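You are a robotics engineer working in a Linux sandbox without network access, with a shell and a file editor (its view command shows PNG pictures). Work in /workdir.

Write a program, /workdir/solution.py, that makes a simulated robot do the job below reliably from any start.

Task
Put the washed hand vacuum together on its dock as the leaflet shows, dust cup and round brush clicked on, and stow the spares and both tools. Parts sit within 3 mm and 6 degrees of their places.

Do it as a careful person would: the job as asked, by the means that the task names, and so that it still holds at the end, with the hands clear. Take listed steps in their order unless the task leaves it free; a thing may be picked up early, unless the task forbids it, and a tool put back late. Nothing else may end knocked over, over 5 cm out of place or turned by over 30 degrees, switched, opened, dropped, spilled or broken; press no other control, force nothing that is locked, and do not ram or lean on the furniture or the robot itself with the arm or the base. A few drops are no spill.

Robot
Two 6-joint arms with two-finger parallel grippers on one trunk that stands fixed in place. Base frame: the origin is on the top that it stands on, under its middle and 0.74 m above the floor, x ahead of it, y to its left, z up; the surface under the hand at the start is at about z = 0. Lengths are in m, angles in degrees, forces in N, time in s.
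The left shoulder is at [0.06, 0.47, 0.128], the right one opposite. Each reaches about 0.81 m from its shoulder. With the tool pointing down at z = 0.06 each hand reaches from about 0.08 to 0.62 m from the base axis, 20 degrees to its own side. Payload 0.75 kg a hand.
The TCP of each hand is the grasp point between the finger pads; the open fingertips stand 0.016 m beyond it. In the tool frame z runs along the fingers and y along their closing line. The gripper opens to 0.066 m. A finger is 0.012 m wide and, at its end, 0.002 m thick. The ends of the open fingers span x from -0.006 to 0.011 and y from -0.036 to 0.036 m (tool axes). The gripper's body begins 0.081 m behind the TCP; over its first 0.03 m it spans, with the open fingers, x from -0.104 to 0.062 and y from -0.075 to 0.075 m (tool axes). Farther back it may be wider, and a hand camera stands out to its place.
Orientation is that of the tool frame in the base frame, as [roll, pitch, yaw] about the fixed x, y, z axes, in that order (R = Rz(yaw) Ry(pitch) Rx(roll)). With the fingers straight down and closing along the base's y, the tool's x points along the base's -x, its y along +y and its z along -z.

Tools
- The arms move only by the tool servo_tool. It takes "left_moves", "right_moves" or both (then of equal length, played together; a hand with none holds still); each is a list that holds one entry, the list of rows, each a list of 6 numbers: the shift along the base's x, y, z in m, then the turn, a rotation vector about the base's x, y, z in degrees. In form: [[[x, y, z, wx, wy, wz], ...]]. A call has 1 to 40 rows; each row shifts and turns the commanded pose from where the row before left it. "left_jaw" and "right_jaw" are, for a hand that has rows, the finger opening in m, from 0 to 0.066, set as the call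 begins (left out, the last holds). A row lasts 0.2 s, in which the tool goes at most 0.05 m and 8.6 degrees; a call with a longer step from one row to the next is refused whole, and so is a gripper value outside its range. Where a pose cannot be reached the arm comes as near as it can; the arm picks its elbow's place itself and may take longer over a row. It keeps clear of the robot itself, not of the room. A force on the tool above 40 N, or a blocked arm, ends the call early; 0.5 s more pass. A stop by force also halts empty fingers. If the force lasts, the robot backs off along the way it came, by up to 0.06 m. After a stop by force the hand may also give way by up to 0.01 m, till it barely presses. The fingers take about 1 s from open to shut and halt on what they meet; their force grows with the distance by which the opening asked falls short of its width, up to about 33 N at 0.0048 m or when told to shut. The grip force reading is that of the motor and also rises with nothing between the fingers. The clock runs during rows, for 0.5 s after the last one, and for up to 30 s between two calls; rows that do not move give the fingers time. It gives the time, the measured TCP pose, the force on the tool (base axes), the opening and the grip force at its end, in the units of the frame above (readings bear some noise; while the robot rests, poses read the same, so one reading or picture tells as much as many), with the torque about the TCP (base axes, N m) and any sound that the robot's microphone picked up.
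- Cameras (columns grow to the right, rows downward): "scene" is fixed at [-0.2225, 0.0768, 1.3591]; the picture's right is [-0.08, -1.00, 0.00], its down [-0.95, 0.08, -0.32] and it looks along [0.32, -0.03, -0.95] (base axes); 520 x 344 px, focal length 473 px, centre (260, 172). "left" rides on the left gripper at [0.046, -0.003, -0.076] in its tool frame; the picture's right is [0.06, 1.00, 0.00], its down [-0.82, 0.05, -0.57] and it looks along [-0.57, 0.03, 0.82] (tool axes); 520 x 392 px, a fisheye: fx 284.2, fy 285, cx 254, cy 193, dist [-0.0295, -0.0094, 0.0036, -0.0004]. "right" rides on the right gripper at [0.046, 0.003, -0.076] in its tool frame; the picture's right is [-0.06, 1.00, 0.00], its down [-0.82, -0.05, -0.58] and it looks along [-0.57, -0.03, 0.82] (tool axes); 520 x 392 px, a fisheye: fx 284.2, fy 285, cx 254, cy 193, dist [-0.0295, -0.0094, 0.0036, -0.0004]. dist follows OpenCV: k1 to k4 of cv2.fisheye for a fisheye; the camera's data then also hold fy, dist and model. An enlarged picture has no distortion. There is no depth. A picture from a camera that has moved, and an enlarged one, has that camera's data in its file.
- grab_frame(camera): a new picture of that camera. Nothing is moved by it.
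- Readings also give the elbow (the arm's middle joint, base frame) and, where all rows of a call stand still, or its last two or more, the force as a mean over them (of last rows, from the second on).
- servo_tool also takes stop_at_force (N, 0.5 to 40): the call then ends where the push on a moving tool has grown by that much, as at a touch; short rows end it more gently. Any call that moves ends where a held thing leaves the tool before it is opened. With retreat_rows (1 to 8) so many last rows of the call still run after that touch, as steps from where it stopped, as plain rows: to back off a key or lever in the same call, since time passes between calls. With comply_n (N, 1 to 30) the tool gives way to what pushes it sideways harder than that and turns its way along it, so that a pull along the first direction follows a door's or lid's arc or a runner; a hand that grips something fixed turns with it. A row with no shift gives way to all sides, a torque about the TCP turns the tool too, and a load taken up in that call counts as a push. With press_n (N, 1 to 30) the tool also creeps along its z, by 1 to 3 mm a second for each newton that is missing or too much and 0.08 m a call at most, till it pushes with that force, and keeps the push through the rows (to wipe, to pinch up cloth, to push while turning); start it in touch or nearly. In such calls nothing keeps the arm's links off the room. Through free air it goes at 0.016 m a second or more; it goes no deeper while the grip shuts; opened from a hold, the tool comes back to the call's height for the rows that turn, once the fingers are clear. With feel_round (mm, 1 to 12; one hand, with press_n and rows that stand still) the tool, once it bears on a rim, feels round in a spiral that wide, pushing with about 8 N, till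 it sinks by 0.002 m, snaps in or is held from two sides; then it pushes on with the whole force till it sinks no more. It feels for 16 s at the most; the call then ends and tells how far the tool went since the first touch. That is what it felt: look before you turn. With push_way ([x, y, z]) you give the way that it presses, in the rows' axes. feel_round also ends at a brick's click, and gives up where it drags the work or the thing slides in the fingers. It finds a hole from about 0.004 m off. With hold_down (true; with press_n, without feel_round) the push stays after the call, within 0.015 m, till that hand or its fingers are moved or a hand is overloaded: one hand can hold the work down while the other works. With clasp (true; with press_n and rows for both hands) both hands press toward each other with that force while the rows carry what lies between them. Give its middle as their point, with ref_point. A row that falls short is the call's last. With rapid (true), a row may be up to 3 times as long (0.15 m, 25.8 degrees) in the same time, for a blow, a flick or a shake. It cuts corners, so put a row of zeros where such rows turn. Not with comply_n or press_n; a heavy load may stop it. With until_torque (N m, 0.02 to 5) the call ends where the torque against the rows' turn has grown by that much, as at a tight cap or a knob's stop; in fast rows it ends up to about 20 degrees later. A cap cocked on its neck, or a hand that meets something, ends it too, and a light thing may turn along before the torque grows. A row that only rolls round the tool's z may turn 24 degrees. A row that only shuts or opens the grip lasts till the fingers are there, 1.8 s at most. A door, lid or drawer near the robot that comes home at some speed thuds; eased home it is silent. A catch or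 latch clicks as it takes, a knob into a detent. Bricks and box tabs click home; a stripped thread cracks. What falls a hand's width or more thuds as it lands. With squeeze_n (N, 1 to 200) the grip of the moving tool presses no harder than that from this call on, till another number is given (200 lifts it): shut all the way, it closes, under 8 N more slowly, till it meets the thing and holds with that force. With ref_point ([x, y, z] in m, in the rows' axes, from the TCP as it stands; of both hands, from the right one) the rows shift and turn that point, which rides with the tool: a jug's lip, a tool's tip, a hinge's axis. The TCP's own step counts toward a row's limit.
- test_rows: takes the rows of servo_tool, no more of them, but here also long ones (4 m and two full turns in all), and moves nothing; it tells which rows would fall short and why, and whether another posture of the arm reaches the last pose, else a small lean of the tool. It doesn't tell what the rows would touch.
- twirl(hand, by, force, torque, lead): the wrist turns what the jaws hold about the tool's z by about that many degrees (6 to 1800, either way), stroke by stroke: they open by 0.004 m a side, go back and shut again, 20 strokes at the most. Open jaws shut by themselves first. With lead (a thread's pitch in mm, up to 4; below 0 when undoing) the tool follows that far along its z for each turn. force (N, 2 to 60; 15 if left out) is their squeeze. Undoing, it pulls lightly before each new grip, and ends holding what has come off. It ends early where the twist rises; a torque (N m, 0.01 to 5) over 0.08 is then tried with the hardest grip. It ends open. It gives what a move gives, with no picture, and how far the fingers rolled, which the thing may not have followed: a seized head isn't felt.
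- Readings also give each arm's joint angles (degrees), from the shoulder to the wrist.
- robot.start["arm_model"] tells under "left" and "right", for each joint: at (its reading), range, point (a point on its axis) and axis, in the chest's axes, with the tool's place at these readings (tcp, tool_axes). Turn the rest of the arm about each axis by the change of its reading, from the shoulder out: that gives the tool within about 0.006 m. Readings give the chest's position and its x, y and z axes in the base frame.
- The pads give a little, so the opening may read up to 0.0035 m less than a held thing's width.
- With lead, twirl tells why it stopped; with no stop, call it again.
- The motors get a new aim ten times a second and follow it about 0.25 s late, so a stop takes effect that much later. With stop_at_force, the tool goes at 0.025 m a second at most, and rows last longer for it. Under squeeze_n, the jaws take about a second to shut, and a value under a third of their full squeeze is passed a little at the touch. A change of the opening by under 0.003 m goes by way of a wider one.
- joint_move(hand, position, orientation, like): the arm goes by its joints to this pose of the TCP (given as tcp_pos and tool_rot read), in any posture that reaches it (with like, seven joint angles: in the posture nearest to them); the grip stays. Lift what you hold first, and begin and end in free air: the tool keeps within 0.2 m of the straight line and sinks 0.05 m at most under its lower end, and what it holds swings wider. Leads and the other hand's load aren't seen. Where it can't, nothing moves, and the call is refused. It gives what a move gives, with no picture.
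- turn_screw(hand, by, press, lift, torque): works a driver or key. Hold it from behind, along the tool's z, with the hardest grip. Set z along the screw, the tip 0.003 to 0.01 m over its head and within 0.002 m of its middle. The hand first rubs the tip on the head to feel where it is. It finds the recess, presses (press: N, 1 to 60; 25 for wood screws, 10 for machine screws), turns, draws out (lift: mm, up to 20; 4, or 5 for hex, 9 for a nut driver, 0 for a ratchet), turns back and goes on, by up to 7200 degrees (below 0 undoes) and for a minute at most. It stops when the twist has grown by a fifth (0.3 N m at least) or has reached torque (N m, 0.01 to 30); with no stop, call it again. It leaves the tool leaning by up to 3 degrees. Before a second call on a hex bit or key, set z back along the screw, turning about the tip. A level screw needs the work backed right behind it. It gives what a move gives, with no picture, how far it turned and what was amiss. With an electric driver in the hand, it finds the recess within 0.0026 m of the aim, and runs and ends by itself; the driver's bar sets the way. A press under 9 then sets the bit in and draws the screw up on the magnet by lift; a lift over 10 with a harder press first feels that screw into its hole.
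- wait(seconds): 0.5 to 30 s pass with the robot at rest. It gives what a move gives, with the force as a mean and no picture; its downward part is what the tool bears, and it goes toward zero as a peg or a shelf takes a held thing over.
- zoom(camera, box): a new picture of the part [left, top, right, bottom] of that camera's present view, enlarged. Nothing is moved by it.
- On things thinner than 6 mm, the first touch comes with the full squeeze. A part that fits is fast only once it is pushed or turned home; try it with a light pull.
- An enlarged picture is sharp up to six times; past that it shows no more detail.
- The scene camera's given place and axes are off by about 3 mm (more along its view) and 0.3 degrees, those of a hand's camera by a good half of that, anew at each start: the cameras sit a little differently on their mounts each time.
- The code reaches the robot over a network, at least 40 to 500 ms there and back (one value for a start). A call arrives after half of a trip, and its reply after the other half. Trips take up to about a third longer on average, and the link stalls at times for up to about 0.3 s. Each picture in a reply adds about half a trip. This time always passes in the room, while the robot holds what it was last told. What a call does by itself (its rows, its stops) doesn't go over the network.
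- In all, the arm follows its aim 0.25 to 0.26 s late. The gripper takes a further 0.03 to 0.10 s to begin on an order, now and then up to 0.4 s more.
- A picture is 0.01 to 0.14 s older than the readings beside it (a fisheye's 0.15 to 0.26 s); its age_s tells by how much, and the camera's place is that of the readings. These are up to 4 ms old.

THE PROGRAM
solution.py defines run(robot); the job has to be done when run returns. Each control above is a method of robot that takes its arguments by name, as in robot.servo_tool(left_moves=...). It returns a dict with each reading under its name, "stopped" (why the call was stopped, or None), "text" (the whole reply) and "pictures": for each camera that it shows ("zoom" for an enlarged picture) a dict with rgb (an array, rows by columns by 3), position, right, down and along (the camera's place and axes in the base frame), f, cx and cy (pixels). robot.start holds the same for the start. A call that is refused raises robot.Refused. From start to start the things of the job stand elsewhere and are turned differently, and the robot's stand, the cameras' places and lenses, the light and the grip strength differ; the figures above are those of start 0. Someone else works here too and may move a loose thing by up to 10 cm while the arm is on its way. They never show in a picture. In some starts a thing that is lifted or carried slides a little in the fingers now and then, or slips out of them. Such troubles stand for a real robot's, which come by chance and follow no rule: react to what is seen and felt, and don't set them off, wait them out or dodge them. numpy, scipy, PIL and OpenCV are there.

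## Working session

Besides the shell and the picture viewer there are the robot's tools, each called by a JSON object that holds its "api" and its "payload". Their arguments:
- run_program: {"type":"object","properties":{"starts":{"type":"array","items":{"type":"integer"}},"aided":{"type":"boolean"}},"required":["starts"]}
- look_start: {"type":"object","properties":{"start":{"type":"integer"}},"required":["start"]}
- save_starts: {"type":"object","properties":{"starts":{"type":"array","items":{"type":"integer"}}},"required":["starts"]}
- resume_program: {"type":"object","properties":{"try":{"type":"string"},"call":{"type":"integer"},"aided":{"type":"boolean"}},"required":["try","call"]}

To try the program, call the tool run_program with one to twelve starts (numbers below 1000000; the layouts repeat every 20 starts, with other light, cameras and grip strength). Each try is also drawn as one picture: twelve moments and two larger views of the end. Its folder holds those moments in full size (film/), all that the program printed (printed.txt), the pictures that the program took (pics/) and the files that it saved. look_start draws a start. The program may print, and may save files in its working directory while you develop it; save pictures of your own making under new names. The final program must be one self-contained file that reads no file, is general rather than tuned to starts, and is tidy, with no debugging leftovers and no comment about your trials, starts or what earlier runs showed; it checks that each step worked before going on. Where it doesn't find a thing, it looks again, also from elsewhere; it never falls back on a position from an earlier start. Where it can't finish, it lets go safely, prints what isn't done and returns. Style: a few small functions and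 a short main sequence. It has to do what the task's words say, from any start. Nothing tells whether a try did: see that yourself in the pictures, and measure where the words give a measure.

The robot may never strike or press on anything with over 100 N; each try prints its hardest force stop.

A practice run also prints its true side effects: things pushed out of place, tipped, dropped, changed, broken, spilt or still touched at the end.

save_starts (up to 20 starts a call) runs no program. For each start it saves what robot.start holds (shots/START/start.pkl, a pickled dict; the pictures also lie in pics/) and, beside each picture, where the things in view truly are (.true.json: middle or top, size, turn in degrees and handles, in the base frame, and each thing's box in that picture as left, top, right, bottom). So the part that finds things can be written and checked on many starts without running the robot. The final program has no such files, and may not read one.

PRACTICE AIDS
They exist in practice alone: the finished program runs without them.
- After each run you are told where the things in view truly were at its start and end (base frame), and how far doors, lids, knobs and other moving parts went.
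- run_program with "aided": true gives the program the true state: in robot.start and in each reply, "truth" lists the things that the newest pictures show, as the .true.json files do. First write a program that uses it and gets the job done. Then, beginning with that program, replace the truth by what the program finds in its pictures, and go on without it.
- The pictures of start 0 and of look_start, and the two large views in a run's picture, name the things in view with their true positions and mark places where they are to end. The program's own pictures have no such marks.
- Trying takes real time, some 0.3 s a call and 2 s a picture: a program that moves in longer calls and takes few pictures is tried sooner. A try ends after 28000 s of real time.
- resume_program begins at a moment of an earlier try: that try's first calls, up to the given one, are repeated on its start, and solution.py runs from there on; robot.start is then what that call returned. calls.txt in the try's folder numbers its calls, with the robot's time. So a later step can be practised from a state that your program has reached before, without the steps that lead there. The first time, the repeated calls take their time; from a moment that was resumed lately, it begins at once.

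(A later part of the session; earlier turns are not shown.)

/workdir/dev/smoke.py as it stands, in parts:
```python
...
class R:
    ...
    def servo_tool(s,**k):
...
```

```bash
cd /workdir/dev; cat src/a_geom.py src/b_shapes.py src/c_view.py
```

```text
from collections import namedtuple
from contextlib import suppress
from itertools import chain, product

import cv2
import numpy as np
from scipy.spatial.distance import cdist
from scipy.spatial.transform import Rotation

MM = 0.001
DEG = np.pi / 180
UP = np.array([0.0, 0.0, 1.0])


# ---------------------------------------------------------------- poses

def pose(shift=(0, 0, 0), turn=(0, 0, 0)):
    """A 4x4 pose from a position and a rotation vector."""
    T = np.eye(4)
    T[:3, :3] = cv2.Rodrigues(np.asarray(turn, float))[0]
    T[:3, 3] = shift
    return T


def turned(degrees):
    return pose(turn=UP * degrees * DEG)


def inv(T):
    return np.linalg.inv(T)


def carry(T, points):
    return points @ T[:3, :3].T + T[:3, 3]


def turn_of(T):
    return Rotation.from_matrix(T[:3, :3]).as_rotvec()


def moved(T, step):
    """T shifted by step[:3] and turned about its own origin by step[3:], in base axes."""
    out = pose(turn=step[3:]) @ T if len(step) > 3 else T.copy()
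    out[:3, 3] = T[:3, 3] + step[:3]
    return out


def step_between(A, B):
    return np.r_[B[:3, 3] - A[:3, 3], turn_of(B @ inv(A))]


def norm(v):
    return np.sqrt(np.einsum('...i,...i', v, v))


def unit(v):
    return v / (norm(v)[..., None] + 1e-12)


def yaw_of(T):
    return np.arctan2(T[1, 0], T[0, 0])


def lean_of(T):
    return np.arccos(np.clip(T[2, 2], -1, 1))


# ---------------------------------------------------------------- shapes

# Log brightness, warmth and greenness of each surface, and how much they vary. The clear dust cup
# looks like smoke in front of the table and like haze in front of something white.
COLOURS = {
    'wood': [(0.03, 0.5, 0.02), (0.28, 0.085, 0.04)],
    'white': [(0.5, 0.17, 0.01), (0.35, 0.1, 0.04)],
    'grey': [(-0.05, 0.13, 0), (0.3, 0.08, 0.04)],
    'black': [(-0.85, 0.17, 0), (0.28, 0.17, 0.05)],
    'steel': [(0.2, 0.22, 0.01), (0.45, 0.13, 0.04)],
    'smoke': [(-0.16, 0.23, 0.02), (0.2, 0.09, 0.04)],
    'haze': [(0.22, 0.04, 0.025), (0.2, 0.06, 0.03)],
    'copper': [(-0.2, 0.7, -0.02), (0.35, 0.22, 0.05)],
    'orange': [(0, 1.25, 0.03), (0.3, 0.2, 0.06)],
    'red': [(-0.1, 1, -0.36), (0.3, 0.2, 0.09)],
    'blue': [(-0.25, -0.43, -0.07), (0.35, 0.15, 0.05)],
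    'green': [(-0.25, -0.03, 0.5), (0.35, 0.15, 0.1)],
    'felt': [(-0.3, 0, 0.21), (0.25, 0.12, 0.055)],
    'print': [(0.35, 0.14, 0.01), (0.6, 0.1, 0.04)],
    'drab': [(-0.3, 0.1, 0), (1.2, 0.25, 0.06)],
}
COLOUR_NUMBER = {name: number for number, name in enumerate(COLOURS)}


def outline(z, half_x, half_y, corner):
    """48 points round a rounded rectangle; a circle if all three sizes are equal."""
    angle = (np.arange(48) + 0.5) * np.pi / 24
    way = np.c_[np.cos(angle), np.sin(angle)]
    return np.c_[np.sign(way) * [half_x - corner, half_y - corner] + corner * way, np.full(48, z)]


def section(row):
    """(z, radius) or (z, half x, half y, corner radius) in mm, as four numbers in m."""
    sizes = [v for v in row if not isinstance(v, str)]
    return np.array(sizes if len(sizes) == 4 else sizes + sizes[1:] * 2, float) * MM


def edge_samples(start, end, side_a, side_b, sharp, spacing):
    """Rows of (point, direction, the normals to both sides, sharpness) along line pieces."""
    run = np.r_[0, np.cumsum(norm(end - start))]
    spots = np.interp(np.arange(spacing / 2, run[-1] - 1e-9, spacing), run, np.arange(len(run)))
    piece, along = spots.astype(int), (end - start)[spots.astype(int)]
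    return np.c_[start[piece] + (spots - piece)[:, None] * along, unit(along), side_a[piece], side_b[piece],
                 np.full(len(piece), sharp)]


def side_gap(x, y, half_x, half_y, corner):
    dx, dy = abs(x) - half_x + corner, abs(y) - half_y + corner
    return np.hypot(dx.clip(0), dy.clip(0)) + np.maximum(dx, dy).clip(None, 0) - corner


class Solid:
    """A stack of sections. A section that names a colour shows as an edge, with that colour
    above it. Marks are patches on the two end faces; a bore runs from its section to the top."""

    def __init__(self, rows, marks=(), bore=None, spacing=2.03):
        self.rows = np.array([section(row) for row in rows])
        self.inward, self.bore = None, bore and section(bore)
        self.edges = self.find_edges(rows, marks, spacing * MM)
        self.skin = self.find_skin(rows, marks, 1.3 * spacing * MM)

    def at(self, shift, turn=(0, 0, 0)):
        """Shift and turn the solid within its shape, in mm and degrees."""
        T = pose(np.array(shift) * MM, np.array(turn) * DEG)
        self.inward, turning = inv(T), T[:3, :3].T
        self.edges[:, :3], self.skin[:, :3] = carry(T, self.edges[:, :3]), carry(T, self.skin[:, :3])
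        self.edges[:, 3:12] = self.edges[:, 3:12] @ np.kron(np.eye(3), turning)
        self.skin[:, 5:] = self.skin[:, 5:] @ turning
        return self

    def find_edges(self, rows, marks, spacing):
        rings = np.array([outline(*row) for row in self.rows])
        after = np.roll(rings, -1, axis=1)
        top = np.tile(UP, (48, 1))
        walls = unit(np.cross(after[:-1] - rings[1:], after[1:] - rings[:-1]))
        faces = [-top, *walls, top]
        edges = [edge_samples(rings[i], after[i], faces[i], faces[i + 1], isinstance(row[-1], str), spacing)
                 for i, row in enumerate(rows)]
        edges += [edge_samples(rings[i], rings[i + 1], wall, np.roll(wall, 1, axis=0), 0, spacing)
                  for i, wall in enumerate(walls)]
        for x, row in marks:
            ring, face = outline(*section(row)) + [x * MM, 0, 0], top if row[0] else faces[0]
            edges.append(edge_samples(ring, np.roll(ring, -1, axis=0), face, face, 1, spacing))
        return np.vstack(edges)

    def find_skin(self, rows, marks, spacing):
        """Rows of (point, radius, colour number, normal) of spots that cover the surface."""
        half = np.array([*self.rows[:, 1:3].max(axis=0), self.rows[-1, 0] / 2])
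        grid = np.stack(np.meshgrid(*[-np.arange(-h, h + spacing, spacing) for h in half]), axis=-1).reshape(-1, 3)
        grid += UP * half
        near = grid[abs(self.gap(grid)) < spacing / 2]
        normals = unit(np.array([self.gap(near + d) - self.gap(near - d) for d in np.eye(3) * spacing / 2]).T)
        points = near - normals * self.gap(near)[:, None]
        colour = np.zeros(len(points))
        for row in rows:
            if row[-1] in COLOURS:
                colour[points[:, 2] > (row[0] - 0.1) * MM] = COLOUR_NUMBER[row[-1]]
        for x, row in marks:
            inside = side_gap(points[:, 0] - x * MM, points[:, 1], *section(row)[1:]) < 0
            colour[inside & (abs(points[:, 2] - row[0] * MM) < MM)] = COLOUR_NUMBER[row[-1]]
        return np.c_[points, np.full(len(points), spacing), colour, normals]

    def gap(self, points):
        """About how far points lie outside the solid (below 0: inside)."""
        x, y, z = np.moveaxis(points if self.inward is None else carry(self.inward, points), -1, 0)
        side = side_gap(x, y, *(np.interp(z, self.rows[:, 0], self.rows[:, i]) for i in (1, 2, 3)))
        above = np.maximum(z - self.rows[-1, 0], self.rows[0, 0] - z)
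        gap = np.hypot(side.clip(0), above.clip(0)) + np.maximum(side, above).clip(None, 0)
        if self.bore is None:
            return gap
        return np.maximum(gap, np.minimum(z - self.bore[0], -side_gap(x, y, *self.bore[1:])))


class Shape:
    def __init__(self, *solids, clear=False):
        self.solids, self.clear = solids, clear
        self.edges = np.vstack([solid.edges for solid in solids])
        self.skin = np.random.default_rng(0).permutation(np.vstack([solid.skin for solid in solids]))
        self.height = self.edges[:, 2].max()
        self.middle = UP * self.height / 2
        self.radius = norm(self.edges[:, :2]).max()
        self.reach = np.hypot(self.radius, self.height / 2)
        self.round = bool(np.all(solids[0].rows[:, 1] == solids[0].rows[:, 2]))

    def gap(self, points):
        return np.min([solid.gap(points) for solid in self.solids], axis=0)

    def hides(self, points, eye, margin):
        """Which points the shape hides from an eye (all in its own frame)."""
        ray = unit(eye - points)
        to_middle = self.middle - points
        nearest = np.sum(to_middle * ray, axis=1)
        ball = self.reach + abs(margin)
        half = np.sqrt((ball ** 2 - norm(to_middle) ** 2 + nearest ** 2).clip(0))
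        first, last = (nearest - half).clip(MM), np.minimum(nearest + half, norm(eye - points))
        hidden = last > first
        if hidden.any():
            depth = np.linspace(first[hidden], last[hidden], 32)[..., None]
            hidden[hidden] = self.gap(points[hidden] + depth * ray[hidden]).min(axis=0) < margin
        return hidden

    def seen_edges(self, eye):
        """Points and directions of the lines that the shape shows to an eye in its own frame."""
        E = self.edges
        ray = eye - E[:, :3]
        front_a, front_b = np.sum(ray * E[:, 6:9], axis=1) > 0, np.sum(ray * E[:, 9:12], axis=1) > 0
        E = E[(front_a != front_b) | (E[:, 12] > 0) & (front_a | self.clear)]
        if not self.clear:
            E = E[~self.hides(E[:, :3], eye, -0.15 * MM)]
        return E[:, :3], E[:, 3:6]


PEG = [(32, 11, 'grey'), (50, 11), (52, 10, 'grey')]
SHAPES = {
    'dock': Shape(Solid([(0, 147.5, 52.5, 10.5, 'black'), (8.5, 147.5, 52.5, 10.5),
                         (8.51, 150, 55, 12.3, 'white'), (32, 150, 55, 12.3, 'white')],
                        [(-122, (32, 15.8, 'black')), (-66, (32, 20.8, 15.8, 0.1, 'black')),
                         (0, (32, 23.3, 'black'))], spacing=4),
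                  Solid(PEG).at([64, 0, 0]), Solid(PEG).at([116, 0, 0])),
    'motor': Shape(Solid([(0, 19.7, 'white'), (4, 22.5), (66, 22.5), (88.5, 27), (114, 27, 'copper'),
                          (121, 27, 'white'), (125, 27), (125.01, 22.5), (131, 22.5), (133, 21.1)],
                         [(0, (133, 14.1, 'white'))], bore=(109, 13.5))),
    'disc': Shape(Solid([(0, 11, 'green'), (1.2, 12.4), (10.9, 12.4), (12.1, 11.2)], [(0, (12.3, 10.15, 'felt'))])),
    'filter': Shape(Solid([(0, 11.2, 'orange'), (2, 12.7), (12, 12.7), (12.01, 14.9), (16, 14.9, 'white'),
                           (50, 14.9, 'orange'), (53, 14.9), (55, 13)])),
    'guard': Shape(Solid([(0, 19.6, 'steel'), (48.8, 19.6), (52, 17, 'steel')], [(0, (0, 16.6, 'steel'))])),
    'cup': Shape(Solid([(0, 27.6, 'smoke'), (6.2, 27.6, 'smoke'), (6.21, 27), (68, 27), (77, 23.5), (85, 11.2),
                        (103, 11.2), (105, 10)]), clear=True),
    'brush': Shape(Solid([(0, 15.5, 'black'), (22.2, 15.5, 'copper'), (26.4, 15.5, 'black'), (34, 20.5),
                          (41.5, 20.3), (56, 22)])),
    'battery': Shape(Solid([(0, 18.4, 13.4, 0.5, 'black'), (1.5, 20, 15, 2), (52, 20, 15, 2, 'red'),
                            (60.5, 20, 15, 2.5), (62, 18.5, 13.5, 1)])),
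    'crevice': Shape(Solid([(0, 15.4, 'grey'), (26, 15.4), (46, 13.6, 7, 4.5), (115, 12, 5, 3, 'grey')],
                           [(0, (0, 12, 'grey')), (0, (115.1, 10, 3, 0.1, 'black'))])),
    'upholstery': Shape(Solid([(0, 15.4, 'blue'), (26, 15.4), (50, 10, 28, 6.5), (60, 8, 28, 1.5, 'blue')],
                              [(0, (0, 12, 'blue')), (0, (60.1, 7.9, 26, 0.1, 'black'))])),
}

# ---------------------------------------------------------------- pictures

class View:
    """A picture with its camera; frame is the camera's pose (x right, y down, z ahead)."""

    def __init__(self, picture):
        self.rgb = picture['rgb'].astype(np.float32)
        self.frame = np.eye(4)
        self.frame[:3, :3] = Rotation.from_matrix(
            np.array([picture[axis] for axis in ('right', 'down', 'along')]).T).as_matrix()
        self.frame[:3, 3] = picture['position']
        self.focal = np.array([picture['f'], picture.get('fy', picture['f'])])
        self.centre = np.array([picture['cx'], picture['cy']]) - 0.5
        self.fisheye = picture['dist'] if picture.get('model') == 'fisheye' else None
        self.free = np.zeros(self.rgb.shape[:2], np.float32)
        self.free[3:-3, 3:-3] = 1
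        if self.fisheye is not None:
            rows, columns = np.indices(self.free.shape)
            self.free *= np.hypot(columns - self.centre[0], rows - self.centre[1]) < 0.96 * self.focal[0]
        self.blockers, self.balls = [], np.zeros((0, 4))
        self.tone = cv2.GaussianBlur(self.rgb + 25, (0, 0), 0.8)

    def project(self, points):
        x, y, z = np.moveaxis(carry(inv(self.frame), points), -1, 0)
        if self.fisheye is None:
            scale = 1 / z.clip(1e-3)
        else:
            off = np.hypot(x, y) + 1e-9
            angle = np.arctan2(off, z)
            scale = angle * np.polyval([*self.fisheye[::-1], 1], angle.clip(0, 1.6) ** 2) / off
        return np.stack([x * scale, y * scale], axis=-1) * self.focal + self.centre

    def lines(self, points, directions):
        """Pixels of edge points, and the way across the edge at each."""
        pixels = self.project(points)
        along = unit(self.project(points + 1e-4 * directions) - pixels)
        return pixels, along[..., ::-1] * [1, -1]

    def box(self, points):
        """The part of the picture to enlarge so that it shows the points."""
        pixels, size = self.project(points), np.array(self.free.shape[::-1])
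        form = size if self.fisheye is None else size[[1, 1]]
        half = form * np.clip((np.ptp(pixels, axis=0) / form).max(), 1 / 6, 1) / 2
        middle = np.clip((pixels.min(axis=0) + pixels.max(axis=0)) / 2, half, size - half)
        return np.round(np.r_[middle - half, middle + half]).astype(int).tolist()


def snap(robot, camera, box=None):
    if box is None:
        return View(robot.grab_frame(camera=camera)['pictures'][camera])
    return View(robot.zoom(camera=camera, box=box)['pictures']['zoom'])


def around(T, radius, low, high):
    """Points on two rings about a pose's z axis."""
    return carry(T, np.vstack([outline(z, radius, radius, radius)[::4] for z in (low, high)]))


def sample(image, pixels):
    flat = pixels.reshape(-1, 2).astype(np.float32)
    grid = np.resize(flat, (len(flat) // 1000 + 1, 1000, 2))
    values = cv2.remap(image, grid, None, cv2.INTER_LINEAR, borderMode=cv2.BORDER_REPLICATE)
    return values.reshape(-1, *image.shape[2:])[:len(flat)].reshape(pixels.shape[:-1] + image.shape[2:])


def in_sight(eye, points, solids, balls):
    """Which points are hidden neither by solids (shape, pose) nor by balls."""
    ray, to_ball = points - eye, balls[:, :3] - eye
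    along = np.clip(unit(ray) @ to_ball.T, 0, norm(ray)[:, None])
    seen = np.all(norm(to_ball - along[..., None] * unit(ray)[:, None]) > balls[:, 3], axis=1)
    for shape, T in solids:
        if not shape.clear:
            seen[seen] = ~shape.hides(carry(inv(T), points[seen]), carry(inv(T), eye), 0.8 * MM)
    return seen


def edges_in_view(view, things, T, others=()):
    """The visible edge points and directions of things (shape, pose) that ride on pose T."""
    eye = view.frame[:3, 3]
    placed = [(shape, T @ place) for shape, place in things]
    others = [*others, *[(shape, view.frame @ place) for shape, place in view.blockers]]
    found = []
    for i, (shape, place) in enumerate(placed):
        points, directions = shape.seen_edges(carry(inv(place), eye))
        points, directions = carry(place, points), directions @ place[:3, :3].T
        found.append(np.c_[points, directions][in_sight(eye, points, placed[:i] + placed[i + 1:] + others, view.balls)])
    found = np.vstack(found)
    return found[:, :3], found[:, 3:]


def edge_peaks(view, pixels, across, reach):
    """For each edge point, how clear an edge lies at each half pixel across it, and just where."""
    steps = np.arange(-reach - 1.5, reach + 1.75, 0.5)
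    spots = pixels[:, None] + steps[:, None] * across[:, None]
    along = (across[:, ::-1] * [1, -1])[:, None]
    tone = sum(sample(view.tone, spots + k * along) for k in (-1.5, 0, 1.5)) / 3
    change = tone[:, 4:] - tone[:, :-4]
    grey = change.mean(axis=-1)
    slope = np.hypot(grey, 2 * norm(change - grey[..., None]))
    before, here, after = slope[:, :-2], slope[:, 1:-1], slope[:, 2:]
    peak = (here > before) & (here >= after) & (sample(view.free, spots[:, 3:-3]) > 0.99)
    offsets = steps[3:-3] + 0.25 * peak * (after - before) / (2 * here - before - after + 1e-9)
    contrast = here / tone[:, 3:-3].mean(axis=-1)
    return peak * contrast ** 2 / (contrast ** 2 + 0.06 ** 2) * (1 + contrast.clip(0, 0.5)) / 1.5, offsets


def pixel_rates(view, points, across, origin):
    """How far edge points go across themselves for each of the six small motions of their body."""
    base = view.project(points)
    slope = np.stack([np.sum((view.project(points + 1e-5 * axis) - base) * across, axis=1) / 1e-5
                      for axis in np.eye(3)], axis=1)
    return np.c_[slope, np.cross(points - origin, slope)]


class Fit:
    def __init__(self, T, score, spread, count):
        self.T, self.score, self.spread, self.count = T, score, spread, count


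def fit_edges(view, things, T, guess, doubt, others, widths):
    """Draw pose T onto the picture's edges. doubt is the covariance of the guess."""
    stiffness = np.linalg.inv(doubt)
    for width in widths:
        points, directions = edges_in_view(view, things, T, others)
        pixels, across = view.lines(points, directions)
        inside = sample(view.free, pixels) > 0.99
        if inside.sum() < 15:
            return Fit(guess, 0, doubt, 0)
        points, pixels, across = points[inside], pixels[inside], across[inside]
        clear, offsets = edge_peaks(view, pixels, across, np.ceil(2.5 * width + 1))
        rates = pixel_rates(view, points, across, T[:3, 3])
        to_guess, step, each = step_between(T, guess), np.zeros(6), np.arange(len(points))
        for _ in range(5):
            pull = clear * np.exp(-0.5 * ((offsets - (rates @ step)[:, None]) / width) ** 2)
            best = pull.argmax(axis=1)
            weighted = rates.T * pull[each, best] / (1.5 * width) ** 2
            spread = np.linalg.inv(weighted @ rates + stiffness)
            step = spread @ (weighted @ offsets[each, best] + stiffness @ to_guess)
        T = moved(T, step)
    return Fit(T, pull[each, best].mean(), spread, len(points))


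def likely_starts(view, things, guess, doubt, others, count):
    """Poses near the guess at which the outline lies on edges, by shifting it over the picture."""
    points, directions = edges_in_view(view, things, guess, others)
    pixels, across = view.lines(points, directions)
    inside = np.flatnonzero(sample(view.free, pixels) > 0.99)
    if len(inside) < 15:
        return [guess]
    inside = inside[::len(inside) // 150 + 1]
    points, pixels, across = points[inside], pixels[inside], across[inside]
    flow = np.array([pixel_rates(view, points, axis, guess[:3, 3]).mean(axis=0) for axis in np.eye(2)])
    scatter = flow @ doubt @ flow.T
    to_step = doubt @ flow.T @ np.linalg.inv(scatter)
    reach = int(np.clip(3 * np.sqrt(scatter.diagonal().max()), 4, 70))
    side = np.arange(-reach, reach + 1, 2)
    shifts = np.stack(np.meshgrid(side, side), axis=-1)
    clear, _ = edge_peaks(view, pixels, across, 2 * reach)
    clear = cv2.GaussianBlur(cv2.dilate(clear, np.ones((1, 7))), (9, 1), 2)
    rates = pixel_rates(view, points, across, guess[:3, 3]) @ to_step
    column = np.round(2 * shifts @ rates.T).astype(int) + clear.shape[1] // 2
    score = clear[np.arange(len(points)), column.clip(0, clear.shape[1] - 1)].mean(axis=-1)
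    score -= 0.005 * np.sum(shifts @ np.linalg.inv(scatter) * shifts, axis=-1)
    peaks = score == cv2.dilate(score, np.ones((3, 3)))
    order = np.argsort(-score[peaks])[:count]
    return [moved(guess, to_step @ shift) for shift in shifts[peaks][order]]


def locate(view, things, guess, doubt, others=(), tries=(4, 2), widths=(4, 2, 1.2, 0.8)):
    """The best fit of things near a guess. Each round of tries sets out from the best pose so far."""
    def merit(fit):
        off = step_between(guess, fit.T)
        return fit.score - 0.004 * off @ np.linalg.solve(doubt, off)

    best = Fit(guess, -1, doubt, 0)
    for count in tries:
        starts = likely_starts(view, things, best.T, doubt, others, count)
        best = max(best, *(fit_edges(view, things, T, guess, doubt, others, widths) for T in starts), key=merit)
    return best


def doubt_of(side, height, lean, yaw):
    """A covariance from standard deviations in mm and degrees."""
    return np.diag(np.array([side * MM, side * MM, height * MM, lean * DEG, lean * DEG, yaw * DEG]) ** 2)
```

```bash
cd /workdir/dev; ls /workdir | head -20; ls /workdir/tries 2>/dev/null | tail -8; cat lg; ./lg 26:154 360 378 | cut -c1-200; ./lg 27:158 364 380 | cut -c1-200
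```

```text
dev
pics
runs
shots
solution.py
start0
#!/bin/bash
# lg RUN:START from to [pattern]
r=${1%:*}; s=${1#*:}; f=/workdir/runs/$(printf %03d $r)_start$s/log.txt
awk -v a=${2:-0} -v b=${3:-99999} '$1+0>=a && $1+0<=b' $f | grep -E "${4:-.}" | grep -vE "${5:-follow| way }" | sed -E 's/  +/ /g; s/\[ /[/g; s/ \]/]/g; s/ t[0-9]+ / /; s/([0-9]\.[0-9])[0-9]([] ])/\1\2/3g' | sed -E '/sight|grip|watch/ s/\] \[[^]]*\]/]/' | cut -c1-170
361 grip 0.71 145 [0.48 -0.0 0.4 0.0 0.0 0.2]
361 sight right cup 0.49 63 [-0.04 -0.5 1.0 -0.0 -0.0 -0.0]
362 sight left cup 0.54 127 [-0.18 0.4 0.2 -0.0 -0.0 -0.]
362 watch 0.82 136 [-0.29 -0.7 0.3 0.5 0.2 -0.4] ray [0.4 -0.8 -0.2]
362 over [0.89 -0.76 28.0 0.2 -0.1 0.1] brush xyz [315, -11, 275] yaw 74.0 tilt 1 foot 246
364 lined [0.24 0.19 21.4 0.0 -0.0 -0.0]
365 down 17.42 [-0.08 0.4 16.4 -0.0 0.0 0.0] [3. 5.9 1.3]
366 down 13.42 [-0.16 0.1 14.1 -0.0 0.0 0.0] [4.6 8.2 3.5]
367 down 9.42 [-0.28 -0.2 10.1 -0.1 0.0 0.0] [5.2 9. 4.6]
368 down 5.42 [-0.4 -0.31 6.1 -0.0 -0. 0.0] [4.5 8.7 4.4]
369 down 1.42 [0.03 -0.4 2.2 -0.1 -0.0 0.] [5.2 8.9 4.]
370 down -2.58 [-0.32 -0.8 1.3 0.1 -0.1 0.0] [5.5 8.8 5.1]
371 SOUND heard snap, pop
371 down -3.70 [-0.27 0.4 0.0 0.5 -0.0 -0.2] [-1.8 -2.9 5.]
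373 opened [1.14 0.79 0.0 0.3 -0.1 -0.4]
365 lined [-0.04 -0.42 23.1 -0.0 -0.0 -0.0]
366 down 19.14 [-0.29 -0.8 21.8 -0.1 -0.0 -0.] [5.2 -9. 3.]
367 down 16.83 [-0.47 0.1 19.4 -0.2 0.0 -0.0] [4.6 -8.1 3.9]
368 down 14.45 [0.43 0.2 14.3 -0.1 -0.0 -0.0] [0.6 -0.5 0.7]
369 down 10.45 [0.26 -0.6 7.3 -0.1 -0.0 -0.0] [1.1 -1.9 2.2]
370 down 6.45 [-0.11 -0.4 6.7 -0.0 -0.0 -0.0] [1.7 -3. 2.4]
371 down 2.45 [-0.04 -0.1 1.7 0.0 -0.0 -0.1] [3.5 -5. 2.7]
372 down -1.55 [-0.1 0.28 1.7 -0.1 -0.0 -0.0] [4.8 -8.2 3.8]
373 SOUND heard snap
373 down -3.28 [1.59 -1.6 0.6 -0.7 -0.5 -0.0] [2.9 -4.5 9.2]
374 SOUND heard pop
375 opened [-0.83 -4.16 1.8 -1.1 -0.1 -0.6]
```

```bash
cd /workdir/dev; cat > /tmp/q.py <<'E'
import pickle, numpy as np
np.set_printoptions(precision=2, suppress=True, linewidth=200)
for d,a,b in (('026_start154',368,374),('027_start158',371,376)):
    c=pickle.load(open('/workdir/runs/%s/out.pkl'%d,'rb'))['calls']
    for n,name,kw,r in c:
        if a<=n<=b:
            print(n,name,{k:(np.array(v[0])*[1000,1000,1000,1,1,1]).round(2).tolist() if 'moves' in k else v for k,v in kw.items()}, r.get('heard'), r['t'])
    print({name:[k for k in r.keys() if not k.startswith(('left','right'))] for n,name,kw,r in c})
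E
python3 /tmp/q.py; cat /workdir/runs/02[67]_start*/log.txt | grep SOUND | awk '{$1="";$2="";print}' | sort | uniq -c
```

```text
368 servo_tool {'right_moves': [[-0.09, 0.03, -1.61, -0.09, 0.03, 0.01], [0.15, 0.16, -2.37, 0.09, -0.02, -0.0], [0.0, 0.0, 0.0, 0.0, 0.0, 0.0]]} None 554.6
369 servo_tool {'right_moves': [[-0.18, -0.04, -1.63, -0.06, -0.03, 0.06], [0.23, 0.22, -2.34, 0.05, -0.0, 0.01], [0.0, 0.0, 0.0, 0.0, 0.0, 0.0]]} None 556.0
370 servo_tool {'right_moves': [[-0.27, 0.06, -1.59, -0.03, 0.03, -0.02], [-0.03, 0.31, -2.39, 0.06, 0.02, -0.0], [0.0, 0.0, 0.0, 0.0, 0.0, 0.0]]} None 557.5
371 servo_tool {'right_moves': [[1.26, 2.55, -9.88, -1.01, 0.6, -0.11], [1.17, 2.44, -9.93, -0.86, 0.46, -0.01], [0.07, 0.37, -1.65, -0.06, 0.04, -0.01], [0.0, 0.0, 0.0, 0.0, 0.0, 0.0]]} snap, pop 559.1
372 servo_tool {'right_moves': [[0.4, -0.05, 6.21, 0.83, -0.39, -0.42], [0.0, 0.0, 0.0, 0.0, 0.0, 0.0], [0.0, 0.0, 0.0, 0.0, 0.0, 0.0], [0.0, 0.0, 0.0, 0.0, 0.0, 0.0]]} None 560.7
373 servo_tool {'right_moves': [[0.0, 0.0, 0.0, 0.0, 0.0, 0.0]], 'right_jaw': 0.055799999999999995} None 562.0
374 servo_tool {'right_moves': [[-0.96, -2.77, 23.41, 2.27, -1.17, -0.27], [-1.56, -2.75, 8.16, 0.31, -0.17, 0.09], [-0.87, -1.46, 3.68, -0.13, 0.06, 0.1], [0.0, 0.0, 0.0, 0.0, 0.0, 0.0]]} None 563.6
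{'servo_tool': ['stopped', 'text', 't', 'chest position', 'chest axes', 'truth'], 'grab_frame': ['stopped', 'text', 'taken', 'truth'], 'zoom': ['stopped', 'text', '5.98 times; it has an f, cx and cy of its own', 'truth']}
371 servo_tool {'left_moves': [[0.26, 0.48, 3.35, -0.68, -0.45, -0.02], [-0.2, 1.44, 2.01, -0.35, -0.22, 0.06], [0.0, 0.0, 0.0, 0.0, 0.0, 0.0]]} None 659.5
372 servo_tool {'left_moves': [[-0.74, 1.31, 3.06, -0.43, -0.32, -0.08], [-0.09, 0.59, 0.06, -0.2, -0.08, 0.07], [0.0, 0.0, 0.0, 0.0, 0.0, 0.0]]} None 661.1
373 servo_tool {'left_moves': [[0.17, -2.13, -5.75, 0.54, 0.39, -0.15], [0.38, -1.8, -6.84, 0.5, 0.31, -0.05], [0.36, -1.71, -6.86, 0.51, 0.3, -0.05], [0.0, 0.0, 0.0, 0.0, 0.0, 0.0]]} snap 663.0
374 servo_tool {'left_moves': [[-0.19, -4.1, 6.84, -1.99, -0.48, -0.59], [0.0, 0.0, 0.0, 0.0, 0.0, 0.0], [0.0, 0.0, 0.0, 0.0, 0.0, 0.0], [0.0, 0.0, 0.0, 0.0, 0.0, 0.0]]} pop 664.8
375 servo_tool {'left_moves': [[0.0, 0.0, 0.0, 0.0, 0.0, 0.0]], 'left_jaw': 0.055799999999999995} None 666.3
376 servo_tool {'left_moves': [[-4.67, 2.88, 26.84, -2.71, -1.35, -0.49], [-0.58, 2.62, 2.91, 0.38, 0.06, 0.27], [-0.58, 2.63, 2.91, 0.38, 0.06, 0.27], [0.0, 0.0, 0.0, 0.0, 0.0, 0.0]]} None 668.2
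{'servo_tool': ['stopped', 'text', 't', 'chest position', 'chest axes', 'truth'], 'grab_frame': ['stopped', 'text', 'taken', 'truth'], 'zoom': ['stopped', 'text', '6.03 times; it has an f, cx and cy of its own', 'truth']}
      1   SOUND heard pop
     47   SOUND heard snap
      1   SOUND heard snap, pop
      2   SOUND heard thud
```

```bash
cd /workdir; cat > solution.py <<'E'
import numpy as np
def run(robot):
    K=np.array([1000,1000,1000,1,1,1])
    if robot.start['t']<600:
        r=robot.servo_tool(right_moves=[(np.array([[1.26, 2.55, -9.88, -1.01, 0.6, -0.11], [1.17, 2.44, -9.93, -0.86, 0.46, -0.01], [0.07, 0.37, -1.65, -0.06, 0.04, -0.01], [0.0]*6])/K).tolist()], squeeze_n=14)
        print(r.get('heard'), r['right_tcp_pos'], r['right_wrist_force'], r['right_opening'], r['stopped'])
        r=robot.servo_tool(right_moves=[(np.array([[0.4, -0.05, 6.21, 0.83, -0.39, -0.42]]+[[0.0]*6]*3)/K).tolist()], right_jaw=0.0558)
        print(r.get('heard'), r['right_tcp_pos'], r['right_wrist_force'], r['right_opening'], r['stopped'])
    else:
        r=robot.servo_tool(left_moves=[(np.array([[-0.19, -4.1, 6.84, -1.99, -0.48, -0.59]]+[[0.0]*6]*3)/K).tolist()], left_jaw=0.0558)
        print(r.get('heard'), robot.start['left_tcp_pos'], r['left_tcp_pos'], r['left_wrist_force'], r['left_opening'], r['stopped'])
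E
```

```text
(no output)
```

{"api": "resume_program", "payload": {"try": "026_start154", "call": 370}}

```text
start 154: the program ran to its end; ended at 561 s after 2 calls; force stops 0; side effects: none; picture: runs/035_start154/film.png
truly, at the start (base frame, m): charging dock middle [0.314, -0.01, 0.026], turned -89.0 degrees; motor unit middle [0.327, 0.21, 0.067], turned 145.0 degrees; scent disc middle [0.443, 0.295, 0.006], turned 169.0 degrees; pleated filter middle [0.184, 0.426, 0.028], turned -39.0 degrees; mesh guard middle [0.14, 0.048, 0.026], turned -107.0 degrees; spare battery middle [0.42, -0.042, 0.031], turned -46.0 degrees; pleated filter middle [0.114, 0.114, 0.028], turned -19.0 degrees; crevice tool middle [0.53, -0.233, 0.058], turned 13.0 degrees; upholstery tool middle [0.233, -0.255, 0.03], turned 0.0 degrees; dust cup middle [0.287, 0.332, 0.053], turned 130.0 degrees; round dusting brush middle [0.415, -0.19, 0.028], turned 93.0 degrees; leaflet middle [0.572, 0.029, 0.133], turned -92.0 degrees
truly, at the end (base frame, m): charging dock middle [0.314, -0.01, 0.026], turned -89.0 degrees; motor unit middle [0.314, -0.011, 0.075], turned 131.0 degrees; scent disc middle [0.315, -0.01, 0.123], turned 143.0 degrees; pleated filter middle [0.184, 0.426, 0.028], turned -39.0 degrees; mesh guard middle [0.315, -0.01, 0.167], turned -123.0 degrees; spare battery middle [0.42, -0.042, 0.031], turned -46.0 degrees; crevice tool middle [0.53, -0.233, 0.058], turned 13.0 degrees; upholstery tool middle [0.233, -0.255, 0.03], turned 0.0 degrees; dust cup middle [0.314, -0.011, 0.186], turned 86.0 degrees; round dusting brush middle [0.314, -0.011, 0.247], turned 73.0 degrees; leaflet middle [0.572, 0.029, 0.133], turned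 -92.0 degrees
snap [0.3128, -0.0073, 0.271] [-2.0, -2.4, 4.0] 0.0419 None
None [0.3132, -0.0069, 0.2679] [-2.7, -3.1, 0.0] 0.056 None
```

{"api": "resume_program", "payload": {"try": "027_start158", "call": 373}}

```text
start 158: the program ran to its end; ended at 665 s after 1 calls; force stops 0; side effects: none; picture: runs/036_start158/film.png
truly, at the start (base frame, m): charging dock middle [0.385, 0.028, 0.026], turned -79.0 degrees; motor unit middle [0.307, 0.24, 0.067], turned -93.0 degrees; scent disc middle [0.196, -0.053, 0.006], turned 37.0 degrees; pleated filter middle [0.242, 0.303, 0.028], turned -60.0 degrees; mesh guard middle [0.239, 0.011, 0.026], turned -165.0 degrees; spare battery middle [0.097, -0.055, 0.031], turned -57.0 degrees; pleated filter middle [0.399, 0.249, 0.028], turned 55.0 degrees; crevice tool middle [0.232, -0.13, 0.058], turned -141.0 degrees; upholstery tool middle [0.342, -0.234, 0.03], turned 78.0 degrees; dust cup middle [0.121, 0.156, 0.053], turned 91.0 degrees; round dusting brush middle [0.201, 0.097, 0.028], turned 15.0 degrees; leaflet middle [0.586, 0.042, 0.133], turned -90.0 degrees
truly, at the end (base frame, m): charging dock middle [0.385, 0.028, 0.026], turned -79.0 degrees; motor unit middle [0.386, 0.027, 0.075], turned -97.0 degrees; pleated filter middle [0.242, 0.303, 0.028], turned -60.0 degrees; mesh guard middle [0.385, 0.027, 0.167], turned -142.0 degrees; spare battery middle [0.097, -0.055, 0.031], turned -57.0 degrees; crevice tool middle [0.232, -0.13, 0.058], turned -141.0 degrees; upholstery tool middle [0.342, -0.234, 0.03], turned 78.0 degrees; dust cup middle [0.386, 0.027, 0.186], turned 153.0 degrees; round dusting brush middle [0.386, 0.027, 0.247], turned 143.0 degrees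; leaflet middle [0.586, 0.042, 0.133], turned -90.0 degrees
None [0.3807, 0.0198, 0.2739] [0.3791, 0.0156, 0.2755] [0.5, -0.2, 1.9] 0.0556 None
```

```bash
cd /workdir; sed -i 's/, squeeze_n=14//' solution.py
```

```text
(no output)
```

{"api": "resume_program", "payload": {"try": "026_start154", "call": 370}}

```text
start 154: the program ran to its end; ended at 561 s after 2 calls; force stops 0; side effects: none; picture: runs/037_start154/film.png
truly, at the start (base frame, m): charging dock middle [0.314, -0.01, 0.026], turned -89.0 degrees; motor unit middle [0.327, 0.21, 0.067], turned 145.0 degrees; scent disc middle [0.443, 0.295, 0.006], turned 169.0 degrees; pleated filter middle [0.184, 0.426, 0.028], turned -39.0 degrees; mesh guard middle [0.14, 0.048, 0.026], turned -107.0 degrees; spare battery middle [0.42, -0.042, 0.031], turned -46.0 degrees; pleated filter middle [0.114, 0.114, 0.028], turned -19.0 degrees; crevice tool middle [0.53, -0.233, 0.058], turned 13.0 degrees; upholstery tool middle [0.233, -0.255, 0.03], turned 0.0 degrees; dust cup middle [0.287, 0.332, 0.053], turned 130.0 degrees; round dusting brush middle [0.415, -0.19, 0.028], turned 93.0 degrees; leaflet middle [0.572, 0.029, 0.133], turned -92.0 degrees
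truly, at the end (base frame, m): charging dock middle [0.314, -0.01, 0.026], turned -89.0 degrees; motor unit middle [0.314, -0.011, 0.075], turned 132.0 degrees; pleated filter middle [0.184, 0.426, 0.028], turned -39.0 degrees; mesh guard middle [0.315, -0.01, 0.167], turned -122.0 degrees; spare battery middle [0.42, -0.042, 0.031], turned -46.0 degrees; crevice tool middle [0.53, -0.233, 0.058], turned 13.0 degrees; upholstery tool middle [0.233, -0.255, 0.03], turned 0.0 degrees; dust cup middle [0.314, -0.011, 0.186], turned 87.0 degrees; round dusting brush middle [0.314, -0.011, 0.247], turned 73.0 degrees; leaflet middle [0.572, 0.029, 0.133], turned -92.0 degrees
snap [0.3122, -0.0074, 0.271] [-2.1, -2.2, 4.2] 0.0418 None
None [0.3133, -0.0075, 0.269] [-3.4, -4.5, -0.6] 0.0558 None
```

```bash
cd /workdir; sed -i 's/, left_jaw=0.0558//' solution.py; cat solution.py | tail -3
```

```text
    else:
        r=robot.servo_tool(left_moves=[(np.array([[-0.19, -4.1, 6.84, -1.99, -0.48, -0.59]]+[[0.0]*6]*3)/K).tolist()])
        print(r.get('heard'), robot.start['left_tcp_pos'], r['left_tcp_pos'], r['left_wrist_force'], r['left_opening'], r['stopped'])
```

{"api": "resume_program", "payload": {"try": "027_start158", "call": 373}}

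```text
start 158: the program ran to its end; ended at 665 s after 1 calls; force stops 0; side effects: vac brush is still touched; picture: runs/038_start158/film.png
truly, at the start (base frame, m): charging dock middle [0.385, 0.028, 0.026], turned -79.0 degrees; motor unit middle [0.307, 0.24, 0.067], turned -93.0 degrees; scent disc middle [0.196, -0.053, 0.006], turned 37.0 degrees; pleated filter middle [0.242, 0.303, 0.028], turned -60.0 degrees; mesh guard middle [0.239, 0.011, 0.026], turned -165.0 degrees; spare battery middle [0.097, -0.055, 0.031], turned -57.0 degrees; pleated filter middle [0.399, 0.249, 0.028], turned 55.0 degrees; crevice tool middle [0.232, -0.13, 0.058], turned -141.0 degrees; upholstery tool middle [0.342, -0.234, 0.03], turned 78.0 degrees; dust cup middle [0.121, 0.156, 0.053], turned 91.0 degrees; round dusting brush middle [0.201, 0.097, 0.028], turned 15.0 degrees; leaflet middle [0.586, 0.042, 0.133], turned -90.0 degrees
truly, at the end (base frame, m): charging dock middle [0.385, 0.028, 0.026], turned -79.0 degrees; motor unit middle [0.385, 0.025, 0.075], turned -98.0 degrees; pleated filter middle [0.242, 0.303, 0.028], turned -60.0 degrees; mesh guard middle [0.385, 0.019, 0.168], turned -142.0 degrees; spare battery middle [0.097, -0.055, 0.031], turned -57.0 degrees; crevice tool middle [0.232, -0.13, 0.058], turned -141.0 degrees; upholstery tool middle [0.342, -0.234, 0.03], turned 78.0 degrees; dust cup middle [0.386, 0.021, 0.188], turned 152.0 degrees; round dusting brush middle [0.386, 0.021, 0.249], turned 142.0 degrees; leaflet middle [0.586, 0.042, 0.133], turned -90.0 degrees
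pop [0.3807, 0.0198, 0.2739] [0.3801, 0.0163, 0.2761] [1.6, -1.0, 4.9] 0.0418 None
```

```bash
cd /workdir/dev; n=$(grep -n STOPPED /workdir/runs/027_start54/log.txt | head -1 | cut -d: -f2 | cut -d' ' -f1); echo $n; ./lg 27:54 $((n-36)) $((n+25)) . ' way |sight' | cut -c1-150
```

```text
562
526 follow 1 [-0.16 -0.89 2.6 -0.1 0.1 0.0] [-0.0 1.8 0.5 -0.4 0.1 0.7] [1. -1.]
527 follow 1 [-0.06 -0.9 2.42 -0.2 -0.0 0.0] [-0.0 1.8 0.5 -0.4 0.1 0.8] [1. 1.]
528 grip 0.95 77 [0.27 0.4 0.2 0.0 -0.1 -0.1]
529 watch 0.64 123 [-3.42 -6.8 2.2 -4.4 3.7 -0.5] ray [0.7 0.5 -0.4]
529 over [-0.73 -2.45 20.7 -2.9 2.2 -1.8] filter xyz [307, 107, 59] yaw 98.0 tilt 6 foot 29
530 follow 1 [-0.61 -1.31 3.1 -0.6 -0.2 -0.0] [-0.0 2.0 0.5 -0.3 0.1 0.7] [0.0 0.2]
531 follow 1 [-0.87 -0.94 2.9 -0.3 0.1 0.1] [-0.0 2.1 0.5 -0.2 0.1 0.8] [1. 1.]
532 grip 0.93 77 [-0.5 0.19 0.2 0.2 0.2 -0.3]
533 watch 0.73 137 [-4.54 -7.0 2.2 -3.1 1.7 0.0] ray [0.7 0.5 -0.4]
533 over [-0.9 -2.46 20.66 -2.0 1.4 -1.0] filter xyz [306, 107, 59] yaw 99.0 tilt 4 foot 30
534 follow 1 [-0.71 -2.17 3.7 -0.3 -0.2 0.1] [0.0 2.1 0.6 -0.2 0.0 0.9] [1. -0.2]
535 follow 1 [-0.43 -2.16 3.7 -0.4 -0.0 0.0] [0.0 2.2 0.7 -0.1 0. 0.9] [1. 1.]
536 follow 1 [-0.49 -2.3 3.66 -0.2 -0.0 0.1] [0.1 2.3 0.9 -0.1 -0.0 1.0] [1. 1.]
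537 follow 1 [-0.21 -2.3 3.66 -0.4 -0.1 0.0] [0.1 2.4 1. -0.0 -0.1 1.1] [1. 1.]
538 follow 1 [0.29 -2.01 6.0 -0.7 -0.3 0.1] [0.2 2.5 1.0 0.0 -0.1 1.1] [1. 1.]
539 follow 1 [0.51 -1.82 5.8 -0.7 -0.5 -0.0] [0.2 2.7 1.1 0.0 -0.1 1.1] [1. 1.]
540 follow 1 [1.16 -0.53 4.9 -0.6 -0.4 0.0] [0.1 2.9 1.1 0.1 -0.1 1.1] [1. 1.]
541 follow 1 [2.02 0.67 4.2 -0.4 -0.5 -0.0] [0.1 3. 1.1 0.0 -0.1 1.0] [1. 1.]
541 lined [2.48 0.25 18.7 -0.3 -0.5 0.0]
542 down 14.71 [2.57 0.4 18.6 -0.3 -0.5 0.0] [5. 2.2 36.6]
543 down 13.61 [2.76 0.5 18.4 -0.3 -0.4 0.1] [3.1 4.6 37.2]
544 grip 0.88 77 [0.81 1.6 -1.4 0.7 -0.0 -0.1]
545 watch 0.33 98 [1.67 -2.4 2.6 -1.5 -0.2 -0.0] ray [0.7 0.5 -0.4]
545 in? [5.04 0.94 19.9 -0.7 -1.1 -0.8] [3.1 4.6 37.2] filter xyz [308, 108, 58] yaw 98.0 tilt 9 foot 28
546 follow 1 [4.16 1.82 -1.3 -0.1 -0.5 0.0] [-0.0 2.9 1.1 -0.0 0.0 0.9] [1. -1.]
547 follow 1 [3.91 1.79 -1.2 0.2 -0.6 0.0] [-0.0 2.9 1.1 -0.2 0.1 0.9] [-0.0 -1.]
548 grip 0.88 73 [0.46 -0.1 0.3 0.0 -0.7 -0.4]
549 watch 0.41 103 [1.77 -3.7 0.7 -3.6 -0.3 0.0] ray [0.7 0.5 -0.4]
549 over [5.51 0.38 19.8 -2.5 -2.2 -0.7] filter xyz [308, 108, 58] yaw 99.0 tilt 9 foot 28
550 follow 1 [3.79 1.3 0.98 0.0 -0.5 0.0] [-0.1 2.9 1.1 -0.3 0.2 0.8] [1. -1.]
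551 follow 1 [2.62 2.33 0.8 -0.0 -0.6 0.0] [-0.2 3. 1.1 -0.4 0.3 0.8] [-1. 1.]
552 grip 0.88 76 [0.34 -0.0 0.0 -0.1 -0.3 -0.5]
553 watch 0.36 105 [2.99 -3.8 0.8 -2.4 -0.1 -0.0] ray [0.7 0.5 -0.4]
553 over [4.24 1.16 20.1 -1.7 -1.8 -1.4] filter xyz [308, 108, 59] yaw 100.0 tilt 8 foot 28
554 follow 1 [2.59 2.18 1.9 -0.0 -0.4 -0.0] [-0.3 3. 1.0 -0.5 0.3 0.7] [1. -1.]
555 follow 1 [1.97 2.06 1.8 0.3 -0.1 0.1] [-0.4 3. 1.1 -0.6 0.1 0.8] [1. 1.]
556 grip 0.89 73 [0.1 0.06 0.2 -0.0 -0.2 -0.3]
557 watch 0.41 102 [0.86 -4.4 2.2 -2.6 1.9 -0.2] ray [0.7 0.5 -0.4]
557 over [2.08 0.39 20.1 -1.5 0.4 -0.9] filter xyz [307, 108, 59] yaw 102.0 tilt 8 foot 28
558 follow 1 [1.25 0.61 3.4 -0.2 -0.4 -0.2] [-0.4 3. 1.1 -0.7 0.1 0.7] [1. -1.]
559 follow 1 [1.09 0.52 3.1 -0.0 0.1 0.1] [-0.5 3. 1.2 -0.7 -0.0 0.7] [1. 1.]
560 follow 1 [-0.27 -0.61 2.5 -0.3 0.1 0.0] [-0.5 3. 1.3 -0.6 -0.1 0.7] [1. 1.]
561 follow 1 [-0.38 -0.93 2.4 -0.3 0.0 -0.2] [-0.5 3. 1.3 -0.5 -0.1 0.6] [1. 1.]
562 STOPPED stopped in row 3 (left hand): the force on the tool passed its limit at 40 N (the readings are from after the stop); the commanded pose is
563 follow 1 [-0.55 -1.16 4.5 -0.5 -0.2 0.1] [-0.5 3. 1.3 -0.5 -0.1 0.6] [1. 1.]
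564 follow 1 [-0.06 -1.28 4.4 -0.6 -0.3 -0.0] [-0.5 3. 1.3 -0.5 -0.1 0.6] [1. 1.]
565 follow 1 [-0.14 -0.99 4.7 -0.6 -0.3 0.0] [-0.5 3. 1.3 -0.4 -0.1 0.6] [1. 1.]
565 lined [0.09 -1.62 19.2 -0.6 -0.2 0.1]
566 down 15.21 [0.47 -1.4 19.2 -0.5 -0.3 -0.1] [-4. 3.1 14.]
567 down 14.20 [0.58 -1.2 18.9 -0.5 -0.2 -0.0] [0. -1.3 16.2]
568 grip 0.87 77 [0.4 -0.13 3.0 -0.0 0.0 1.8]
569 watch 0.74 132 [-4.79 -6.4 2.9 -3.0 3.9 1.0] ray [0.7 0.5 -0.4]
569 in? [-1.45 -4.14 21.1 -2.4 2.9 1.7] [0. -1.3 16.2] filter xyz [307, 106, 59] yaw 101.0 tilt 5 foot 30
570 follow 1 [0.39 -2.02 0.6 -0.3 -0.1 -0.3] [-0.4 2.9 1.4 -0.4 -0.0 0.5] [1. -1.]
571 follow 1 [0.41 0.56 0.3 0.0 -0.1 -0.0] [-0.5 3. 1.4 -0.4 -0.0 0.5] [-1. 1.]
572 grip 0.87 74 [0.81 -0.5 -0.8 -0.4 -1.1 -0.7]
573 watch 0.74 123 [-7.1 -4.02 2.8 -1.8 3.3 0.1] ray [0.7 0.5 -0.4]
573 over [0.07 0.06 20.9 -1.0 1.3 -1.9] filter xyz [307, 109, 59] yaw 98.0 tilt 3 foot 31
574 follow 1 [-0.16 1.41 2.1 -0.0 -0.2 -0.1] [-0.5 3. 1.3 -0.4 -0.0 0.4] [-1. 1.]
575 follow 1 [0.15 1.78 1.6 0.0 -0.0 -0.1] [-0.5 3. 1.3 -0.5 -0.1 0.4] [1. 1.]
576 grip 0.88 77 [-0.16 0.2 -0.1 0.1 0.1 -0.2]
577 watch 0.71 126 [-6.21 -7.1 1.1 -2.7 0.9 -0.0] ray [0.7 0.5 -0.4]
577 over [2.85 2.56 19.5 -1.1 0.1 -0.7] filter xyz [307, 110, 59] yaw 100.0 tilt 2 foot 31
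578 follow 1 [2.68 2.03 1.4 -0.2 -0.4 -0.1] [-0.6 3. 1.2 -0.5 -0.0 0.2] [1. -1.]
579 follow 1 [2.18 1.14 1.5 0.2 -0.7 -0.2] [-0.6 3. 1.2 -0.8 -0.0 0.3] [1. -1.]
580 grip 0.88 85 [-0.14 -0.0 0.1 -0.1 0.1 -0.7]
581 watch 0.70 130 [-7.85 -6.1 3.9 -1.3 0.9 -0.2] ray [0.7 0.5 -0.4]
581 over [2.94 0.25 19.7 -0.7 -0.2 -1.5] filter xyz [307, 108, 59] yaw 100.0 tilt 2 foot 31
582 follow 1 [2.6 0.19 2.62 -0.1 -0.2 0.1] [-0.7 3. 1.3 -0.8 -0.0 0.3] [1. 1.]
583 follow 1 [2.48 0.51 2.5 -0.2 -0.3 0.2] [-0.8 3. 1.3 -0.8 -0.0 0.3] [0.8 1.]
584 follow 1 [2.1 0.38 2.49 -0.1 -0.4 0.1] [-0.8 3. 1.4 -0.9 -0.0 0.3] [1. 1.]
585 follow 1 [2.02 0.27 2.4 -0.1 -0.5 0.2] [-0.8 3. 1.4 -1.1 -0.0 0.4] [1. 1.]
586 follow 1 [2.03 0.46 4.9 -0.6 -0.5 -0.1] [-0.9 3. 1.4 -1.0 0.0 0.3] [1. 1.]
587 follow 1 [1.82 0.43 4.8 -0.5 -0.6 0.2] [-0.9 3. 1.3 -1.1 0.1 0.3] [1. 1.]
```

```bash
cd /workdir/dev; ./lg 27:54 496 526 . ' way |sight|follow' | cut -c1-150;  ./lg 27:54 588 640 'over|in\?|END|TROUB|lined' | cut -c1-150
```

```text
497 grip 0.94 77 [-0.25 0.0 -0. 0.1 0.2 -0.3]
498 watch 0.39 134 [2.03 -3.6 0.7 -2.4 1.3 -0.3] ray [0.7 0.5 -0.4]
498 over [0.9 -0.64 31.33 -0.2 0.2 -0.3] filter xyz [308, 108, 69] yaw 100.0 tilt 6 foot 39
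505 lined [0.98 0.53 25.9 0.2 -0.1 0.0]
506 down 21.95 [0.03 1.3 22.0 0.2 -0.1 0.0] [1.3 -0.5 5.6]
507 down 20.00 [0.06 1.0 21.9 0.0 -0.1 -0.0] [1.8 0.7 9.4]
508 grip 0.95 77 [-0.13 0.2 -0.2 0.0 0.0 -0.2]
509 watch 0.37 117 [1.93 -4.0 0.7 -1.5 0.4 -0.0] ray [0.7 0.5 -0.4]
509 over [1.22 0.93 21.3 -0.3 -0.5 -0.3] filter xyz [307, 109, 59] yaw 100.0 tilt 6 foot 30
517 lined [2.3 -2.01 20.79 -0.7 -0.8 -0.1]
518 down 16.79 [2.09 -1.7 20.8 -0.4 -0.5 -0.1] [-0.4 5. 15.4]
519 down 15.79 [2.07 -1.9 20.7 -0.4 -0.5 0.2] [5.5 -0.5 23.4]
520 grip 0.94 75 [0.02 0.1 0.0 -0.1 -0.3 -0.0]
521 watch 0.39 113 [1.98 -3.5 1.0 -1.6 1.0 0.7] ray [0.7 0.5 -0.4]
521 in? [2.26 -1.8 21.1 -0.81 -0.9 0.9] [5.5 -0.5 23.4] filter xyz [308, 106, 59] yaw 100.0 tilt 6 foot 29
524 grip 0.94 78 [-0.16 -0.3 0.0 0.0 0.4 1.2]
525 watch 0.40 114 [2.4 -2.8 0.68 -1.3 0.7 0.2] ray [0.7 0.5 -0.4]
525 over [-0.01 -0.58 21.6 -0.4 0.5 1.4] filter xyz [307, 108, 59] yaw 100.0 tilt 7 foot 29
589 lined [2.09 -0.52 19.6 -0.3 -0.4 0.2]
593 in? [2.45 -2.02 19.8 -1.9 0.1 -0.4] [7. -1.4 20.4] filter xyz [307, 106, 59] yaw 101.0 tilt 3 foot 31
597 over [-3.88 -0.29 20.2 -0.7 0.8 -0.9] filter xyz [301, 107, 60] yaw 101.0 tilt 2 foot 31
601 over [-2.89 -2.5 20.06 -0.7 0.8 -0.9] filter xyz [302, 105, 59] yaw 101.0 tilt 2 foot 31
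605 over [0.59 -1.66 22.0 -0.3 -1.1 -0.1] filter xyz [302, 105, 60] yaw 102.0 tilt 1 foot 32
613 lined [0.82 -1.97 21.9 -0.7 -0.6 0.2]
617 in? [-2.03 -3.74 20.4 -1.4 1.0 -0.5] [1.4 -2. 21.7] filter xyz [303, 105, 59] yaw 102.0 tilt 3 foot 31
621 over [-0.79 0.44 20.3 -0.6 0.7 3.0] filter xyz [304, 108, 60] yaw 102.0 tilt 2 foot 31
624 over [-0.78 0.21 20.2 -0.0 0.7 -0.8] filter xyz [304, 108, 59] yaw 99.0 tilt 1 foot 32
632 lined [1.27 -1.36 20.6 -0.6 -0.4 0.2]
636 in? [1.87 -1.32 20.0 -1.4 -0.0 -0.1] [1.2 -1.2 19.] filter xyz [306, 107, 59] yaw 99.0 tilt 2 foot 31
640 over [3.74 1.52 22.0 0.2 -0.9 -0.0] filter xyz [305, 108, 60] yaw 99.0 tilt 1 foot 32
```

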